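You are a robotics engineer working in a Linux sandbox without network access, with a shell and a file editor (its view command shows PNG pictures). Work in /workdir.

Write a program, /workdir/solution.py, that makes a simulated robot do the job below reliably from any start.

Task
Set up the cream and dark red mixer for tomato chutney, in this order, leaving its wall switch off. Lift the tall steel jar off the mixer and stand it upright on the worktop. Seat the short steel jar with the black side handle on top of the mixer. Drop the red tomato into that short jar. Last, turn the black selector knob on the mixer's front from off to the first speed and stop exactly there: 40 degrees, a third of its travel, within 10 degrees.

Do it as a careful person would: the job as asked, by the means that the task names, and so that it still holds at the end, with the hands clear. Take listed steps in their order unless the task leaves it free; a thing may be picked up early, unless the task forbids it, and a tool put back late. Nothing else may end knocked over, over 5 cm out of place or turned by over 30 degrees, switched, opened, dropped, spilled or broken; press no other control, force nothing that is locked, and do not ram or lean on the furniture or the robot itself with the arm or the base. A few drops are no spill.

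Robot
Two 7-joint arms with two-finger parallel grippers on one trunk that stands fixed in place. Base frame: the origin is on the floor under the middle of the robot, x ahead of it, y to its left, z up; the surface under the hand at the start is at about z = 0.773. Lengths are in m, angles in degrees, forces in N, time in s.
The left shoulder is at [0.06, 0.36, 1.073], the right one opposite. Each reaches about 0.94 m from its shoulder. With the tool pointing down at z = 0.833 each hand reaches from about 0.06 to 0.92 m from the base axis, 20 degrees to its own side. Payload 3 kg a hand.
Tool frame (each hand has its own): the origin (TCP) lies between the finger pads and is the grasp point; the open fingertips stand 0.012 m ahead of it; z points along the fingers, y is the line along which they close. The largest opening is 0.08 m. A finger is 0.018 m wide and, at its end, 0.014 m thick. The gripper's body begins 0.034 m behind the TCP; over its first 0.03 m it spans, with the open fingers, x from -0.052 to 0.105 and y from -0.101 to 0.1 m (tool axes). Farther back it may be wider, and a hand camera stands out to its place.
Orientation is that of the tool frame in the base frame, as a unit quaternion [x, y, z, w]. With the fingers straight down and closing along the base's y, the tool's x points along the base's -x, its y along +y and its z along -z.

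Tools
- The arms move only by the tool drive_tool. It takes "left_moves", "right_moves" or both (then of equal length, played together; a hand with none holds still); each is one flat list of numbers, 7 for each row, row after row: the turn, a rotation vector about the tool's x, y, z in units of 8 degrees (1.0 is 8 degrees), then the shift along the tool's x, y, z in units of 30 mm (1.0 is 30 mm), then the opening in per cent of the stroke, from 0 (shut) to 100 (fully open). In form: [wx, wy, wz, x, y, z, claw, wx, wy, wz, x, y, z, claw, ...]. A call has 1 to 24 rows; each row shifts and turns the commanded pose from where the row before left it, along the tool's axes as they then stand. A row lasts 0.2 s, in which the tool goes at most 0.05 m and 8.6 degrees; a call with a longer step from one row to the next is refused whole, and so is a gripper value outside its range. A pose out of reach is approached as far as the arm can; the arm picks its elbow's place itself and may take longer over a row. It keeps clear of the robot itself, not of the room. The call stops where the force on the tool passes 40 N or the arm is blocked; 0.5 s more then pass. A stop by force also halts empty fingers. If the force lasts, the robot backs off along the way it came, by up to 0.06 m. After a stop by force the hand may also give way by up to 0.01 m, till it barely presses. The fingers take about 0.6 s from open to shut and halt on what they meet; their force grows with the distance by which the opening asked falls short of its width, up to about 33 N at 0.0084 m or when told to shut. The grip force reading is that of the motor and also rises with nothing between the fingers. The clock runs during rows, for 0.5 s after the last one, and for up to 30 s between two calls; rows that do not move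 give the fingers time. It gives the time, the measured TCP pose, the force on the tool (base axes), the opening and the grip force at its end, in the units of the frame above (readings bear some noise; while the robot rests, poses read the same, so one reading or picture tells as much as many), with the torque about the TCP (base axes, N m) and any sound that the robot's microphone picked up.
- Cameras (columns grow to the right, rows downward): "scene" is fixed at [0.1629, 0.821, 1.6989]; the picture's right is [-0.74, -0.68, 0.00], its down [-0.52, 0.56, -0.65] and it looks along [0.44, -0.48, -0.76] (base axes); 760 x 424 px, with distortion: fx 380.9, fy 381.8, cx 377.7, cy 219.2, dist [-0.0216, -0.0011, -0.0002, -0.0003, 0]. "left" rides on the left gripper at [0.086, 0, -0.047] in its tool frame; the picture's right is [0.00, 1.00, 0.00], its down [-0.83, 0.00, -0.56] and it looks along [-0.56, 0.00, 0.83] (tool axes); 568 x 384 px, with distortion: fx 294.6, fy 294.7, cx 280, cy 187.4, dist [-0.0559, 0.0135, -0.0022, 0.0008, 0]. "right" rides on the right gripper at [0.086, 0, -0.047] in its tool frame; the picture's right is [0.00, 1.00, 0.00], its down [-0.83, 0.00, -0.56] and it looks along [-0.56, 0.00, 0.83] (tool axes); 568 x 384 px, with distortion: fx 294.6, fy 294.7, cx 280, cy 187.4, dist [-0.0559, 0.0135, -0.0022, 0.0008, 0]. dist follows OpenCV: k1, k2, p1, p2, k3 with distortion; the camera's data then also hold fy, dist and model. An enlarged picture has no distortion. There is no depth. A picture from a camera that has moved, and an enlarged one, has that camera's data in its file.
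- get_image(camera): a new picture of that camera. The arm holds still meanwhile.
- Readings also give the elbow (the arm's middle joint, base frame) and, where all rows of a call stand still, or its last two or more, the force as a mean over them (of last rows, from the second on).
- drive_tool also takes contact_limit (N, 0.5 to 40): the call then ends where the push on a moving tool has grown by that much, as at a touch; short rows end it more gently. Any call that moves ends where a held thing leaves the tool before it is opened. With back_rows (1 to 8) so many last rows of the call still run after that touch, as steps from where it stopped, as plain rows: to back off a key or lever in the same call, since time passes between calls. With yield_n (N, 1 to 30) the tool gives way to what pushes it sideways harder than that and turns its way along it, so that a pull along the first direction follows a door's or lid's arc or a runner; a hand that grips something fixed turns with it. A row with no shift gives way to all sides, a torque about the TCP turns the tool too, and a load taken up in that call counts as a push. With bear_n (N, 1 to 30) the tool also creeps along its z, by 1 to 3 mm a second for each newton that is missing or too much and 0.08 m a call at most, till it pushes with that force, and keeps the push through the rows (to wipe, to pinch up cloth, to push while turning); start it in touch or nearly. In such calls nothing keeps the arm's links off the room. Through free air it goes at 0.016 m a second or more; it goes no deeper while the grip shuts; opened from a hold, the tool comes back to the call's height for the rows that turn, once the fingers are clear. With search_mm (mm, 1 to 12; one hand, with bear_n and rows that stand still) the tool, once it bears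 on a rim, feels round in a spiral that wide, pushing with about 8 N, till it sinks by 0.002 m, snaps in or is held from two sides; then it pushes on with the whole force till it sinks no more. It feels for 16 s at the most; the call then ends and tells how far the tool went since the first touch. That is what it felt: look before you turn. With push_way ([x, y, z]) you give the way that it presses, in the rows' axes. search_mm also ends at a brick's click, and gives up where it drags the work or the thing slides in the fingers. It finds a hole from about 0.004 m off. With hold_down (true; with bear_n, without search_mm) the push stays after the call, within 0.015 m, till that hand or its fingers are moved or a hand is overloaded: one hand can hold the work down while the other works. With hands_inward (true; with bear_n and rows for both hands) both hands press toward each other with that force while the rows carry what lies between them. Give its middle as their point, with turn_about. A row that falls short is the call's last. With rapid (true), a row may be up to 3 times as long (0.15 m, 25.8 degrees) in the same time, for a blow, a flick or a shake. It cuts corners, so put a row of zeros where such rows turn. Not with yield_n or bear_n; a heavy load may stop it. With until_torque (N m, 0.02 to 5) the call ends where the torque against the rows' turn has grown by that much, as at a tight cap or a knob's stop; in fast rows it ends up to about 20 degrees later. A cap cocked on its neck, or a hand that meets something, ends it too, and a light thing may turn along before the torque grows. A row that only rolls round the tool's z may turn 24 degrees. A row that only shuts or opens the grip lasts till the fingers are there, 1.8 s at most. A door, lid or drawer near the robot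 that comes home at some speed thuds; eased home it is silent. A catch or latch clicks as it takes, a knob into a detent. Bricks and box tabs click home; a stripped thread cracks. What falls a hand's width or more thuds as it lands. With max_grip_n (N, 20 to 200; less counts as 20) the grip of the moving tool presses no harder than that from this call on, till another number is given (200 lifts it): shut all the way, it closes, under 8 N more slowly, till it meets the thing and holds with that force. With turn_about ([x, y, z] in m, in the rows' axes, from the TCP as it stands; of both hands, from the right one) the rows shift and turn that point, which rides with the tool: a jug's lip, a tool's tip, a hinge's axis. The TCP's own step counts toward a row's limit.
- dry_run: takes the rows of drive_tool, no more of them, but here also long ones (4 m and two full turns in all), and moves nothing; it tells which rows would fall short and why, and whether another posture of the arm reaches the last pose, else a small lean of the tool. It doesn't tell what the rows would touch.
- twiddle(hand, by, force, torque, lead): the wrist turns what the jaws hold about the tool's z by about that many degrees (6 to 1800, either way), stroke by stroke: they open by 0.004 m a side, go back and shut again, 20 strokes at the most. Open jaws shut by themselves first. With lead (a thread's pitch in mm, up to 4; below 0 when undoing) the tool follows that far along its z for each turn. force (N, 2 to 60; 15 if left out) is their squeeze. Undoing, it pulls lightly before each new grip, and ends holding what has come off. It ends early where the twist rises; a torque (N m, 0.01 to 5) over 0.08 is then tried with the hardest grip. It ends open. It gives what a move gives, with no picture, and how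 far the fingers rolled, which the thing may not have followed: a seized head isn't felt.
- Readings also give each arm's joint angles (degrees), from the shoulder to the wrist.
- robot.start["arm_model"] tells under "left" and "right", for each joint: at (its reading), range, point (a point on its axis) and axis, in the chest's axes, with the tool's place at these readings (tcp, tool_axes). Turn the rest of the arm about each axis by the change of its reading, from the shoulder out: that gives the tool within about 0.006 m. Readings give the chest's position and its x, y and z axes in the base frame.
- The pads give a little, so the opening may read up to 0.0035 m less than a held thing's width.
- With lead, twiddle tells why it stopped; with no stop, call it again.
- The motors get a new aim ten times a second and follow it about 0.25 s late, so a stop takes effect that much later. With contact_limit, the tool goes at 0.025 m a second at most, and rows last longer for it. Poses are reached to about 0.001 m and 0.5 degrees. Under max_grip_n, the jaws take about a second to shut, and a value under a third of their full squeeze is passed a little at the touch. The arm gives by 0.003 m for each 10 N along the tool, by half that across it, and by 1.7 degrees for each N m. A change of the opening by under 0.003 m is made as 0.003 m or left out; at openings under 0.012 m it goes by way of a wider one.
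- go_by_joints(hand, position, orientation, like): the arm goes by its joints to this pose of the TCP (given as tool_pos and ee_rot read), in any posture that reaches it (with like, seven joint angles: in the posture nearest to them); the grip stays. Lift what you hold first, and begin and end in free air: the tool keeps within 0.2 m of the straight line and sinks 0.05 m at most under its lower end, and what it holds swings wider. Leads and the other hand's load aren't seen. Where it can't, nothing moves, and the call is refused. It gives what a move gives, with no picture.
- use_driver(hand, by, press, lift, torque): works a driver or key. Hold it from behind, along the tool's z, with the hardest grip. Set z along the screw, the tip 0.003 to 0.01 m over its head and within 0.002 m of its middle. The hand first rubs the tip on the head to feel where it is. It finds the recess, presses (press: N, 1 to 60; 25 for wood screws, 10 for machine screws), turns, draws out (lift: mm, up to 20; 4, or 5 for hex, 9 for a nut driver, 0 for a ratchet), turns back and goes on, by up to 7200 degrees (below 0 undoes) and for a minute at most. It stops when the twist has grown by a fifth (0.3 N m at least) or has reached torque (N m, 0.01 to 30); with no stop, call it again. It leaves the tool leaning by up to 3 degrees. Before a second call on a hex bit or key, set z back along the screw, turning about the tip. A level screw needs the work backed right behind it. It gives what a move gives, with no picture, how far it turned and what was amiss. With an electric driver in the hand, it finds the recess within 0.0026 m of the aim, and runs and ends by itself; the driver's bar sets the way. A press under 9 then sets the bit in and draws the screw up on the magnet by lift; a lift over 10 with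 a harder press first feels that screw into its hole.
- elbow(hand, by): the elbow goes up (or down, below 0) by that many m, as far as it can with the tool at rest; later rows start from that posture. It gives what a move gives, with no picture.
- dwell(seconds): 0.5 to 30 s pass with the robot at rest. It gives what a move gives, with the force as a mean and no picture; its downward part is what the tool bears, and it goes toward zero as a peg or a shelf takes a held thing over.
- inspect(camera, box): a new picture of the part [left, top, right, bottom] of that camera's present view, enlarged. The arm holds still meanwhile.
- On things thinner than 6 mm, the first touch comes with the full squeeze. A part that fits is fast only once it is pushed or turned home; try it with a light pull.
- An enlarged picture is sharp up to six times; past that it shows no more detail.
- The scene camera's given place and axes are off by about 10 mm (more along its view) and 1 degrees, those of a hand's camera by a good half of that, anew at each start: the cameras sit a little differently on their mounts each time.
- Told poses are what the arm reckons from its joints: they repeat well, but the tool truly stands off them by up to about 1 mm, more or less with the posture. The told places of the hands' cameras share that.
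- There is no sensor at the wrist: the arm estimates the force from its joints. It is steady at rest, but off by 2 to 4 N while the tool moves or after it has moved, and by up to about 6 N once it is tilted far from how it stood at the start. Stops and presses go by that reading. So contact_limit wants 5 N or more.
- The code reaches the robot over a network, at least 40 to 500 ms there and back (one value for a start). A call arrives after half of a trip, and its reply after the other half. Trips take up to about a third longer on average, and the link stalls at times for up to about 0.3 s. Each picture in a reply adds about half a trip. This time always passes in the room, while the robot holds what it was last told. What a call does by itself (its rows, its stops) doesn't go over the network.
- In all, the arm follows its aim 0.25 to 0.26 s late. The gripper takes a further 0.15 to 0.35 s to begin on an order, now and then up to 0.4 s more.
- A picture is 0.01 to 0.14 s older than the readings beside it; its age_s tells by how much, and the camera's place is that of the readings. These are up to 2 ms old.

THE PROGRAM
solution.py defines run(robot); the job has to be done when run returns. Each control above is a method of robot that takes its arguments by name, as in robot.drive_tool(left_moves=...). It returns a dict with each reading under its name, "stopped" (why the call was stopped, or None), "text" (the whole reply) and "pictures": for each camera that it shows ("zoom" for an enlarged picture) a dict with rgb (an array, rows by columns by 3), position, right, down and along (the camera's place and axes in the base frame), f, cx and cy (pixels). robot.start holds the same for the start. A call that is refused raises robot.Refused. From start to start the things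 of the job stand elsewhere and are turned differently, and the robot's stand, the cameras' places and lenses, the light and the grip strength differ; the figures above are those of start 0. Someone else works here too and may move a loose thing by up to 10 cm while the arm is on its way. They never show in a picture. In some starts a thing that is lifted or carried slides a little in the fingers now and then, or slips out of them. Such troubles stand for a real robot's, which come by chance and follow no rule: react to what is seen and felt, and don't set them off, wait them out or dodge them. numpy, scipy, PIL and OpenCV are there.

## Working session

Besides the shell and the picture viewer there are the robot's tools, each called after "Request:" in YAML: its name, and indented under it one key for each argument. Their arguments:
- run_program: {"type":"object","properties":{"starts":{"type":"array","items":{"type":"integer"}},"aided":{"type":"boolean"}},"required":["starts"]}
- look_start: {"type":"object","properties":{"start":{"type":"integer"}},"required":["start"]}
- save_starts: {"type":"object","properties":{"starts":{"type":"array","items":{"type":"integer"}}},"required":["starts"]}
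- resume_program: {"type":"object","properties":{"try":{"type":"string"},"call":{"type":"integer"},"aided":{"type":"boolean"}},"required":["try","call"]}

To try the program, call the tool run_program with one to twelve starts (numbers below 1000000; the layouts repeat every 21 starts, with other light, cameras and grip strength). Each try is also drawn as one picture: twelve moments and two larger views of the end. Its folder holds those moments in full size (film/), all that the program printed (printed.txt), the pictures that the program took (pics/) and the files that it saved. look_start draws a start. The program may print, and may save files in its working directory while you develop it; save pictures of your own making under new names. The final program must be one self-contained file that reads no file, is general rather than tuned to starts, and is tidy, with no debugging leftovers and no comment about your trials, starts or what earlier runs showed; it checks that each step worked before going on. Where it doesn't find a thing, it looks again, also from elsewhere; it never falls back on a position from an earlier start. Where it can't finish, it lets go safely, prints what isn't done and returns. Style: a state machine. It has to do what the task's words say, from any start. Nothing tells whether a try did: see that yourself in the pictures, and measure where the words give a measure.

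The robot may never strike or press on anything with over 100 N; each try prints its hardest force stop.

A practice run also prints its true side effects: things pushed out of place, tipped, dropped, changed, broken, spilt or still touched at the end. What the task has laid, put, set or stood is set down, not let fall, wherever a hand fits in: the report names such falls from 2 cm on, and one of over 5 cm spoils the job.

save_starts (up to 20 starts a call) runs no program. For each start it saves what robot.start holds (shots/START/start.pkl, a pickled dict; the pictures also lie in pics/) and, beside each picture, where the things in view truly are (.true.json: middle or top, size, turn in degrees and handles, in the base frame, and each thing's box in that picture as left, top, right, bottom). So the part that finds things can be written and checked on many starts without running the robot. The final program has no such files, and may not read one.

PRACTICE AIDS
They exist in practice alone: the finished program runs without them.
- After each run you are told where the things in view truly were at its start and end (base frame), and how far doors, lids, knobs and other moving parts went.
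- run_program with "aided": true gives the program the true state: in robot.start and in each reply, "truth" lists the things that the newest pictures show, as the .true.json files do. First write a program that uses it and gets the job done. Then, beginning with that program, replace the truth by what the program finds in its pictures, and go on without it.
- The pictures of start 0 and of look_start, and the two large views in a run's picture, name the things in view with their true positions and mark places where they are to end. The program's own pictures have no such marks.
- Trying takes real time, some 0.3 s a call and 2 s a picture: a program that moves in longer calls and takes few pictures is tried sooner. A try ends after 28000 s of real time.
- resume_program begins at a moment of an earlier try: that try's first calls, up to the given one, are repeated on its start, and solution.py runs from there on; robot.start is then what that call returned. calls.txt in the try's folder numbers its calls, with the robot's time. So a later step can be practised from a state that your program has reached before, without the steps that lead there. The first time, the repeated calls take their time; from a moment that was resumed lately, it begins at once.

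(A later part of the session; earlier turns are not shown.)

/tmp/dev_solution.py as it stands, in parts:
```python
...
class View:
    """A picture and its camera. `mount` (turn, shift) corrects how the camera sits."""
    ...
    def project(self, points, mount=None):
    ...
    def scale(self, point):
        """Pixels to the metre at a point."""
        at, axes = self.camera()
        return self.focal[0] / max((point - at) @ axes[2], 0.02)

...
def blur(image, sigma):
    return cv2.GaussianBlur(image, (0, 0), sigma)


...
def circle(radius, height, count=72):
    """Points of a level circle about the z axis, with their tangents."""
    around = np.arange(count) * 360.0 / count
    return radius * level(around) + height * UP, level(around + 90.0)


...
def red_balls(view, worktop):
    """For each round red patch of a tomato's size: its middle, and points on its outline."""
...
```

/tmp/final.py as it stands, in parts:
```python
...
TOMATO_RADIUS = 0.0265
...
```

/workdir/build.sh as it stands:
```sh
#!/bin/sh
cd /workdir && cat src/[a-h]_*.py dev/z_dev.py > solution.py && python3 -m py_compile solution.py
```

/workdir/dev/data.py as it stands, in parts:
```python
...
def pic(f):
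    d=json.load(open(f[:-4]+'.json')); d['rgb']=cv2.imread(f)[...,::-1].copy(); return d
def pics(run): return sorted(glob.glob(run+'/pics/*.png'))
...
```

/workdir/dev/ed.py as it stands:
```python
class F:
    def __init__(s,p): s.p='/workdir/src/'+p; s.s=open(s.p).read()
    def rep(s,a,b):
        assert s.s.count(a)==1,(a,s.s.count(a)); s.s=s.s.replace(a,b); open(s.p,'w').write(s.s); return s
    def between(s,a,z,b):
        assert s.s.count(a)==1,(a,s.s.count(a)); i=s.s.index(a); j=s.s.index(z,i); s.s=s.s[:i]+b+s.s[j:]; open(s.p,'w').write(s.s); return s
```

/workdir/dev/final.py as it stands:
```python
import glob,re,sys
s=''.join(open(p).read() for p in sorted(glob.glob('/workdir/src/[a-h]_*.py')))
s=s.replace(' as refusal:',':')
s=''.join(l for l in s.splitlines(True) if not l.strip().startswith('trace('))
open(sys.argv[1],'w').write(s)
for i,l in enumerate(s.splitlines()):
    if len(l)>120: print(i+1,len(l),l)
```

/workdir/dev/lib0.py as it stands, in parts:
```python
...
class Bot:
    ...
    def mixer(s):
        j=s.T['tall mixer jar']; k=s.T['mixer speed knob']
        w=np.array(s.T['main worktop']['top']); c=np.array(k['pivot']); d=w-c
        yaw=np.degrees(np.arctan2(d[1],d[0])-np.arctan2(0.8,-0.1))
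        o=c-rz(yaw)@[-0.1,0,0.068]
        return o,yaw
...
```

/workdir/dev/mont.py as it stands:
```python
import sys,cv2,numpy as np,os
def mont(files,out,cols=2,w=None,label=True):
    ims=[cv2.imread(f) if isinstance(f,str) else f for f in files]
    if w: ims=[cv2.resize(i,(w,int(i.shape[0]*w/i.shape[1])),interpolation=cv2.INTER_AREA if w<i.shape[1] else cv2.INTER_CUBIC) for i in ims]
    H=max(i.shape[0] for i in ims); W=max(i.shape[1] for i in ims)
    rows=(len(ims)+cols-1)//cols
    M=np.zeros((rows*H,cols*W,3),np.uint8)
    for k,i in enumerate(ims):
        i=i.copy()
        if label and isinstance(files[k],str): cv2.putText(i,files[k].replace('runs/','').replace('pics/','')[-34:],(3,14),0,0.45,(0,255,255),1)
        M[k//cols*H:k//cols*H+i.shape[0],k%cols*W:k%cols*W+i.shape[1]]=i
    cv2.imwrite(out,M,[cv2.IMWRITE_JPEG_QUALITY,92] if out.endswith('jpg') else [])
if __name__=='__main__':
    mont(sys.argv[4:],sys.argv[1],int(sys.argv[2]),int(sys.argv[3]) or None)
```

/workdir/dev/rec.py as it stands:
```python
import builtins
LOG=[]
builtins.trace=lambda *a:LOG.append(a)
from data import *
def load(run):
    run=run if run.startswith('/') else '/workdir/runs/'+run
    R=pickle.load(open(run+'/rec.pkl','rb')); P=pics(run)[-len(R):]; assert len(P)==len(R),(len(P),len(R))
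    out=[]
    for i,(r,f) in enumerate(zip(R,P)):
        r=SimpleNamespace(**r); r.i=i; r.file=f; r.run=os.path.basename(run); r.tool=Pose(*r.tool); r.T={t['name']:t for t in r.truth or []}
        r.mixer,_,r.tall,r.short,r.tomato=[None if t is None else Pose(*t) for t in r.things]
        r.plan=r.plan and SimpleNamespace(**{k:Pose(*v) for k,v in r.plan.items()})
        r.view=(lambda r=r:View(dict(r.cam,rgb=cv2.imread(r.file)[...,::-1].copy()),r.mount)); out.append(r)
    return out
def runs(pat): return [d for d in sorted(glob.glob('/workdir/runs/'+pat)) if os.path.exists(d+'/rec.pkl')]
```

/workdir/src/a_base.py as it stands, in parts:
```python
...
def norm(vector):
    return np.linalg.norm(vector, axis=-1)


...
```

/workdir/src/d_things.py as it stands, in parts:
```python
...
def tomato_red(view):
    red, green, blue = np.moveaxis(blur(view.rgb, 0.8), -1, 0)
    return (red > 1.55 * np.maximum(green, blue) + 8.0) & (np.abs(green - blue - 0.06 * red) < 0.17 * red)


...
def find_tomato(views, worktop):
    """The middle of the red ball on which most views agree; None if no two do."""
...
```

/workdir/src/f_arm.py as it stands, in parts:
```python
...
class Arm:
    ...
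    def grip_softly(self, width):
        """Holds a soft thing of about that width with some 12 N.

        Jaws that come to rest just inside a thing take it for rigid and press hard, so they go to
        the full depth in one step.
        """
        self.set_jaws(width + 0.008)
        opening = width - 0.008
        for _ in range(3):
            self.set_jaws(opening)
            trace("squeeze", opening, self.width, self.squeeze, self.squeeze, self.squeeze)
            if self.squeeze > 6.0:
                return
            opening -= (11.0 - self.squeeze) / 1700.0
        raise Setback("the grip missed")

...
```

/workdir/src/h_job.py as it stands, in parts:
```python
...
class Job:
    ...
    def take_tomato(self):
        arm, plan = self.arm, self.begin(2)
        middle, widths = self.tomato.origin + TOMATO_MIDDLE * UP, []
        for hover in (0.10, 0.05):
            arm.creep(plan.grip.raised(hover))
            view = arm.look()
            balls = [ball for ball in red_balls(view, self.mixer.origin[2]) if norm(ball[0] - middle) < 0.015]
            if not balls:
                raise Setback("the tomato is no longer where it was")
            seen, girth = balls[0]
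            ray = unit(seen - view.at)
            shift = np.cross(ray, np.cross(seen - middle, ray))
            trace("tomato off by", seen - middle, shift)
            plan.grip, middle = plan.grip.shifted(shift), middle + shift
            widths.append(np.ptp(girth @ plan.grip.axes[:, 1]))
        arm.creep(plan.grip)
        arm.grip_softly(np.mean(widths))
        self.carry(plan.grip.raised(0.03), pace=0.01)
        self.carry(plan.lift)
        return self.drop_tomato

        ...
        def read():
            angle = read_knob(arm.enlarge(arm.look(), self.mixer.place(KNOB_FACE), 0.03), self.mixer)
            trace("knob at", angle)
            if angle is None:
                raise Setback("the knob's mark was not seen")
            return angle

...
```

Request:
resume_program:
  try: "063_start423"
  call: 115

```text
start 423: the program ran to its end; ended at 263 s after 0 calls; force stops 0; side effects: ripe tomato is still touched; picture: runs/064_start423/film.png
truly, at the start (base frame, m): tall mixer jar middle [0.859, -0.198, 1.024], turned -2.0 degrees; main worktop top [0.656, 0.607, 0.779], turned -2.0 degrees; small mixer jar middle [0.478, -0.027, 0.832], turned 152.0 degrees; mixer jar seat top [0.835, -0.198, 0.939], turned -2.0 degrees; ripe tomato middle [0.369, -0.272, 0.797], turned 106.0 degrees; mixer speed knob middle [0.723, -0.195, 0.847], turned to 0.0 degrees (shut 0.0, open 120.0); tall mixer jar lid middle [0.835, -0.198, 1.131], turned -2.0 degrees; puri press lid middle [0.665, 0.28, 0.903], turned to 110.0 degrees (shut 0.0, open 110.0); pressure cooker lid middle [0.569, -0.537, 1.075], turned 148.0 degrees; brass mortar middle [0.624, 0.138, 0.822], turned -2.0 degrees; brass pestle middle [0.733, 0.105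, 0.867], turned -2.0 degrees; pressure cooker middle [0.579, -0.543, 0.976], turned 148.0 degrees; small mixer jar lid middle [0.448, 0.313, 0.8], turned -2.0 degrees
truly, at the end (base frame, m): tall mixer jar middle [0.438, 0.146, 0.864], turned 41.0 degrees; main worktop top [0.656, 0.607, 0.779], turned -2.0 degrees; small mixer jar middle [0.814, -0.187, 0.992], turned 153.0 degrees; mixer jar seat top [0.835, -0.198, 0.939], turned -2.0 degrees; ripe tomato middle [0.369, -0.272, 0.797], turned 106.0 degrees; mixer speed knob middle [0.723, -0.195, 0.847], turned to 0.0 degrees (shut 0.0, open 120.0); pressure cooker middle [0.579, -0.543, 0.976], turned 148.0 degrees; tall mixer jar lid middle [0.42, 0.13, 0.971], turned 41.0 degrees
truly, parts that move: mixer speed knob turns from 0 (shut) to 120 (open) degrees: 0 at the start, 0 to 0 on the way, 0 at the end; puri press lid turns from 0 (shut) to 110 (open) degrees: 110 at the start, 110 to 110 on the way, 110 at the end; mixer wall switch turns from -11 (shut) to 11 (open) degrees: -11 at the start, -11 to -11 on the way, -11 at the end; coconut scraper crank turns from 0 (shut) to 360 (open) degrees: -0.4 at the start, -0.4 to -0.4 on the way, -0.4 at the end
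[('right_tool_pos', [0.3692, -0.2722, 0.7981]), ('right_ee_rot', [-0.376, 0.89, -0.101, -0.237]), ('right_force', [0.1, -0.8, -1.3]), ('right_width', 0.0486), ('right_grip_force', 9.3)] None
```

Request:
resume_program:
  try: "063_start423"
  call: 147

```text
start 423: the program ran to its end; ended at 336 s after 0 calls; force stops 0; side effects: ripe tomato broken; ripe tomato is still touched; picture: runs/065_start423/film.png
truly, at the start (base frame, m): tall mixer jar middle [0.859, -0.198, 1.024], turned -2.0 degrees; main worktop top [0.656, 0.607, 0.779], turned -2.0 degrees; small mixer jar middle [0.478, -0.027, 0.832], turned 152.0 degrees; mixer jar seat top [0.835, -0.198, 0.939], turned -2.0 degrees; ripe tomato middle [0.369, -0.272, 0.797], turned 106.0 degrees; mixer speed knob middle [0.723, -0.195, 0.847], turned to 0.0 degrees (shut 0.0, open 120.0); tall mixer jar lid middle [0.835, -0.198, 1.131], turned -2.0 degrees; puri press lid middle [0.665, 0.28, 0.903], turned to 110.0 degrees (shut 0.0, open 110.0); pressure cooker lid middle [0.569, -0.537, 1.075], turned 148.0 degrees; brass mortar middle [0.624, 0.138, 0.822], turned -2.0 degrees; brass pestle middle [0.733, 0.105, 0.867], turned -2.0 degrees; pressure cooker middle [0.579, -0.543, 0.976], turned 148.0 degrees; small mixer jar lid middle [0.448, 0.313, 0.8], turned -2.0 degrees
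truly, at the end (base frame, m): tall mixer jar middle [0.438, 0.146, 0.864], turned 41.0 degrees; main worktop top [0.656, 0.607, 0.779], turned -2.0 degrees; small mixer jar middle [0.814, -0.187, 0.992], turned 153.0 degrees; ripe tomato middle [0.376, -0.272, 0.797], turned 125.0 degrees; mixer speed knob middle [0.723, -0.195, 0.847], turned to 0.0 degrees (shut 0.0, open 120.0); pressure cooker middle [0.579, -0.543, 0.976], turned 148.0 degrees; tall mixer jar lid middle [0.42, 0.13, 0.971], turned 41.0 degrees
truly, parts that move: mixer speed knob turns from 0 (shut) to 120 (open) degrees: 0 at the start, 0 to 0 on the way, 0 at the end; puri press lid turns from 0 (shut) to 110 (open) degrees: 110 at the start, 110 to 110 on the way, 110 at the end; mixer wall switch turns from -11 (shut) to 11 (open) degrees: -11 at the start, -11 to -11 on the way, -11 at the end
[('right_tool_pos', [0.3691, -0.2734, 0.7991]), ('right_ee_rot', [-0.131, 0.957, -0.034, -0.257]), ('right_force', [-0.1, -1.6, 0.2]), ('right_width', 0.0439), ('right_grip_force', 24.0)] None
```

```bash
cd /workdir; ./build.sh; cat dev/data.py | head -30; cat > /tmp/t8.py <<'E'
from rec import *
from mont import mont
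import json
run='/workdir/runs/063_start423'
calls=[l.split() for l in open(run+'/calls.txt') if l.split()[-1] in ('get_image','inspect')]
P=pics(run)[-len(calls):]; by={int(c[0]):p for c,p in zip(calls,P)}
ims=[]
for c,q in ((110,[-0.376, 0.89, -0.101, -0.237]),(112,[-0.376, 0.89, -0.101, -0.237]),(142,[-0.131, 0.957, -0.034, -0.257]),(144,[-0.131, 0.957, -0.034, -0.257])):
    f=by[c]; cam=json.load(open(f[:-4]+'.json')); v=View(dict(cam,rgb=cv2.imread(f)[...,::-1].copy()),np.zeros(6))
    im=cv2.imread(f)
    for m,g in red_balls(v,0.779):
        print(c,m.round(4),np.ptp(g@Rotation.from_quat(q).as_matrix()[:,1]).round(4))
        for p in v.project(g): cv2.circle(im,tuple(p.round().astype(int)),1,(0,255,0),-1)
    ims.append(im[40:340,130:430])
mont(ims,'/tmp/m8.jpg',4)
E
cd dev; PYTHONPATH=.:$PYTHONPATH python /tmp/t8.py
```

```text
import sys,glob,json,os,pickle; sys.path.insert(0,'/workdir/dev')
from kin import layout
from mont import mont
for _f in sorted(glob.glob('/workdir/src/[a-z]_*.py')): exec(compile(open(_f).read(),_f,'exec'))
np.set_printoptions(precision=4,suppress=True,linewidth=200)
def pic(f):
    d=json.load(open(f[:-4]+'.json')); d['rgb']=cv2.imread(f)[...,::-1].copy(); return d
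def pics(run): return sorted(glob.glob(run+'/pics/*.png'))
def startof(run): return int(run.rstrip('/').split('start')[-1])
SURVEYS=sorted(glob.glob('/workdir/runs/00[78]_*'))
def draw(view,sets,k=2):
    im=cv2.resize(np.clip(view.rgb,0,255).astype(np.uint8)[...,::-1],None,fx=k,fy=k,interpolation=cv2.INTER_CUBIC)
    for px,c in sets:
        for p in np.reshape(px,(-1,2)): cv2.circle(im,tuple(int(x) for x in np.round(((p+.5)*k-.5)*16)),20,c,-1,cv2.LINE_AA,4)
    return im
def tool_of(v,hand):
    T=v.told_axes.T@np.array([[0,1,0],[-1,0,0],[0,0,1.]])@turn([0,1,0],CAMERA_TILT)
    return Pose(v.told_at-T@({'left':[0.0859,-0.0005,-0.0475],'right':[0.0866,-0.0002,-0.0473]}[hand]),T)
110 [ 0.3704 -0.2744  0.7975] 0.0585
112 [ 0.3712 -0.2736  0.7975] 0.0609
142 [ 0.3698 -0.2765  0.7975] 0.05
144 [ 0.3704 -0.2758  0.7975] 0.0532
```

View /tmp/m8.jpg

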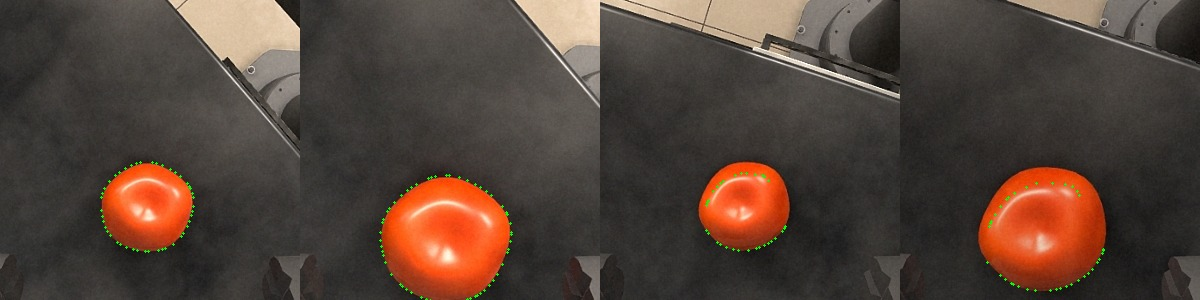

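```bash
cd /workdir; cat > /tmp/t9.py <<'E'
from rec import *
rows=[];O=[]
def hue(v):
    r,g,b=np.moveaxis(blur(v.rgb,0.8),-1,0); return (g-b)/(r+1e-3),(r-8)/np.maximum(np.maximum(g,b),1),r
for run in runs('04[5-9]*')+runs('05*')+runs('062*'):
    R=load(run); T=[r for r in R if r.state=='take_tomato']
    if not T: continue
    hs=[];rs=[]
    for r in T[:2]:
        v=r.view(); m=r.tomato.origin+TOMATO_MIDDLE*UP; c=v.project(m); rad=0.021*v.scale(m)
        yy,xx=np.mgrid[:384,:568]; h,q,red=hue(v); d=(np.hypot(xx-c[0],yy-c[1])<rad)&(q>1.55)
        if d.sum()>500: hs.append(np.percentile(h[d],[2,50,98])); rs.append(np.percentile(q[d],[10,50]))
    if not hs: continue
    S=[r for r in R if r.state=='survey'][4]; v=S.view(); h,q,red=hue(v)
    c=v.project(T[0].tomato.origin); far=(np.hypot(xx-c[0],yy-c[1])>25)&(q>1.55)&(h>0.14)
    O.append(np.histogram(h[far],np.arange(0.14,0.62,0.04))[0])
    rows.append((np.max(hs,0)[2].round(2),np.max(hs,0)[1].round(2),np.min(hs,0)[0].round(2),np.min(rs,0)[1].round(1)))
A=np.array(rows); print(len(A)); print(np.percentile(A,[0,10,50,90,97,100],axis=0).round(2))
print(np.arange(0.14,0.58,0.04)); print(np.percentile(O,[50,90,100],axis=0).round())
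for c in ('136','139','172','175'):
    pass
P=pics('/workdir/runs/063_start423'); calls=[l.split() for l in open('/workdir/runs/063_start423/calls.txt') if l.split()[-1] in ('get_image','inspect')]
by={int(c[0]):p for c,p in zip(calls,P[-len(calls):])}
for c in (112,144):
    v=View(pic(by[c]),np.zeros(6)); h,q,red=hue(v); print(c,np.percentile(h[q>1.8],[2,50,98]))
E
cd dev; PYTHONPATH=.:$PYTHONPATH python /tmp/t9.py
```

```text
76
[[ 0.03 -0.02 -0.06  2.1 ]
 [ 0.06  0.02 -0.02  2.4 ]
 [ 0.15  0.09  0.04  2.7 ]
 [ 0.2   0.15  0.09  3.1 ]
 [ 0.24  0.17  0.11  3.3 ]
 [ 0.26  0.19  0.12  3.4 ]]
[0.14 0.18 0.22 0.26 0.3  0.34 0.38 0.42 0.46 0.5  0.54]
[[   0.    0.    0.    0.    0.   42.  158.  296.  318.  106.    0.]
 [   0.    0.    9.   22.  121.  197.  362.  512.  647.  606.  130.]
 [1293.  496. 1031.  682.  444.  368. 1003.  919.  931.  749.  461.]]
112 [0.1504 0.2288 0.3088]
144 [0.149  0.2194 0.2919]
```

```bash
cd /workdir; cat > /tmp/e3.py <<'E'
from ed import F
F('d_things.py').between('def tomato_red','def red_balls','''def tomato_red(view):
    """Where a picture shows patches of strong red that are, on the whole, neither orange nor purple."""
    red, green, blue = np.moveaxis(blur(view.rgb, 0.8), -1, 0)
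    hue = (green - blue) / (red + 1.0)
    patches, count = ndimage.label((red > 1.55 * np.maximum(green, blue) + 8.0) & (hue > -0.11) & (hue < 0.38))
    totals, sizes = (np.bincount(patches.ravel(), weights, count + 1) for weights in (hue.ravel(), None))
    return (patches > 0) & (totals < 0.3 * sizes)[patches]


''')
E
cat > /tmp/t10.py <<'E'
from rec import *
import re
old=lambda view:(lambda r,g,b:(r>1.55*np.maximum(g,b)+8)&(np.abs(g-b-0.06*r)<0.17*r))(*np.moveaxis(blur(view.rgb,0.8),-1,0))
new=tomato_red
G=tomato_red.__globals__
D=[];bad=0;extra=[]
for run in runs('04[5-9]*')+runs('05*')+runs('062*'):
    R=load(run); S=[r for r in R if r.state=='survey'][:6]
    if len(S)==6:
        vs=[r.view() for r in S]; z=S[0].mixer.origin[2]; out=[]
        for f in (old,new):
            G['tomato_red']=f; t=find_tomato(vs,z); al=np.reshape([m for v in vs for m,_ in red_balls(v,z)],(-1,3))
            out.append((t,0 if t is None else (norm(al-t)<0.008).sum(),len(al)))
        if out[0][0] is None or out[1][0] is None or norm(out[0][0]-out[1][0])>0.002 or out[1][1]<out[0][1] or out[1][2]>out[1][1]: print(run[-12:],[o[1:] for o in out])
    T=[r for r in R if r.state=='take_tomato'][:2]
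    sq=re.findall(r'^squeeze (\S+) (\S+) (\S+)',open(run+'/log.txt').read(),re.M)
    if len(T)==2 and sq and run.split('/')[-1]>'056' and 'tomato is no longer' not in open(run+'/log.txt').read():
        w=[]
        for r in T:
            b=[g for m,g in red_balls(r.view(),r.mixer.origin[2]) if norm(m-r.tomato.origin)<0.035]
            w.append(np.ptp(b[0]@r.plan.grip.axes[:,1]))
        D.append([1000*w[0],1000*w[1],1000*float(sq[0][0]),1000*float(sq[0][1]),float(sq[0][2])])
D=np.array(D); print(len(D)); w=D[:,:2].mean(1); print('w-open',np.sort(w-D[:,2]).round(1))
print('slope of force on width',np.polyfit(w-53,D[:,4],1),'std',D[:,4].std(),(D[:,4]-np.polyval(np.polyfit(w,D[:,4],1),w)).std(),'w',w.mean(),w.std(),w.min(),w.max())
E
cd dev; PYTHONPATH=.:$PYTHONPATH python /tmp/e3.py; PYTHONPATH=.:$PYTHONPATH python /tmp/t8.py; PYTHONPATH=.:$PYTHONPATH python /tmp/t10.py | sed 's/np.int64//g'
```

```text
110 [ 0.3704 -0.2744  0.7975] 0.0585
112 [ 0.3712 -0.2736  0.7975] 0.0609
142 [ 0.3653 -0.2781  0.7975] 0.0581
144 [ 0.366  -0.2779  0.7975] 0.0596
/045_start14 [((6), 7), ((6), 7)]
/045_start16 [((6), 7), ((6), 7)]
/045_start18 [((6), 7), ((6), 7)]
/045_start19 [((6), 6), ((6), 7)]
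s/046_start0 [((6), 7), ((6), 7)]
s/046_start1 [((6), 9), ((6), 9)]
/046_start18 [((6), 7), ((6), 8)]
/047_start45 [((6), 8), ((6), 7)]
/047_start47 [((5), 7), ((5), 7)]
/047_start49 [((4), 4), ((4), 5)]
/047_start50 [((6), 7), ((6), 7)]
/047_start54 [((6), 6), ((6), 7)]
/048_start63 [((6), 10), ((6), 10)]
/048_start64 [((6), 8), ((6), 7)]
/048_start75 [((6), 7), ((6), 7)]
/048_start77 [((6), 8), ((6), 8)]
/048_start79 [((6), 6), ((6), 9)]
/049_start46 [((6), 7), ((6), 7)]
/050_start79 [((6), 6), ((6), 7)]
/051_start82 [((6), 7), ((6), 7)]
/051_start83 [((6), 7), ((6), 7)]
/051_start87 [((6), 7), ((6), 7)]
/051_start88 [((6), 6), ((6), 7)]
/051_start89 [((4), 4), ((4), 5)]
/051_start91 [((6), 10), ((6), 10)]
/051_start92 [((6), 6), ((6), 7)]
/051_start97 [((6), 6), ((6), 7)]
056_start211 [((6), 7), ((6), 7)]
056_start213 [((6), 6), ((6), 7)]
056_start214 [((6), 6), ((6), 7)]
056_start217 [((5), 6), ((5), 6)]
058_start222 [((6), 7), ((6), 7)]
058_start225 [((4), 5), ((4), 6)]
062_start324 [((6), 9), ((6), 9)]
062_start327 [((6), 6), ((6), 7)]
062_start328 [((6), 6), ((6), 7)]
062_start333 [((6), 8), ((6), 8)]
062_start335 [((6), 9), ((6), 8)]
30
w-open [8.  8.  8.  8.  8.  8.  8.  8.  8.  8.1 8.2 8.2 8.2 8.2 8.2 8.2 8.2 8.2 8.2 8.2 8.2 8.2 8.2 8.2 8.2 8.2 8.2 8.2 8.2 8.2]
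slope of force on width [-1.3398 13.2188] std 2.7405210372401 2.175137487822792 w 53.180748599050276 1.244279938884596 50.95180049061699 55.41600891773804
```

```bash
cd /workdir; cat > /tmp/e4.py <<'E'
from ed import F
F('h_job.py').rep('arm.grip_softly(np.mean(widths))','arm.grip_softly(np.mean([np.mean(widths), 2.0 * TOMATO_RADIUS]))')
F('f_arm.py').rep('opening = width - 0.008\n','opening = width - 0.0078\n')
E
cd dev; PYTHONPATH=.:$PYTHONPATH python /tmp/e4.py; cd ..; python dev/final.py /workdir/solution.py; python -c "import solution"; md5sum solution.py; cp solution.py /tmp/final_v2.py
```

```text
246bbbfcc56d8a519a76a981f09d356b  solution.py
```

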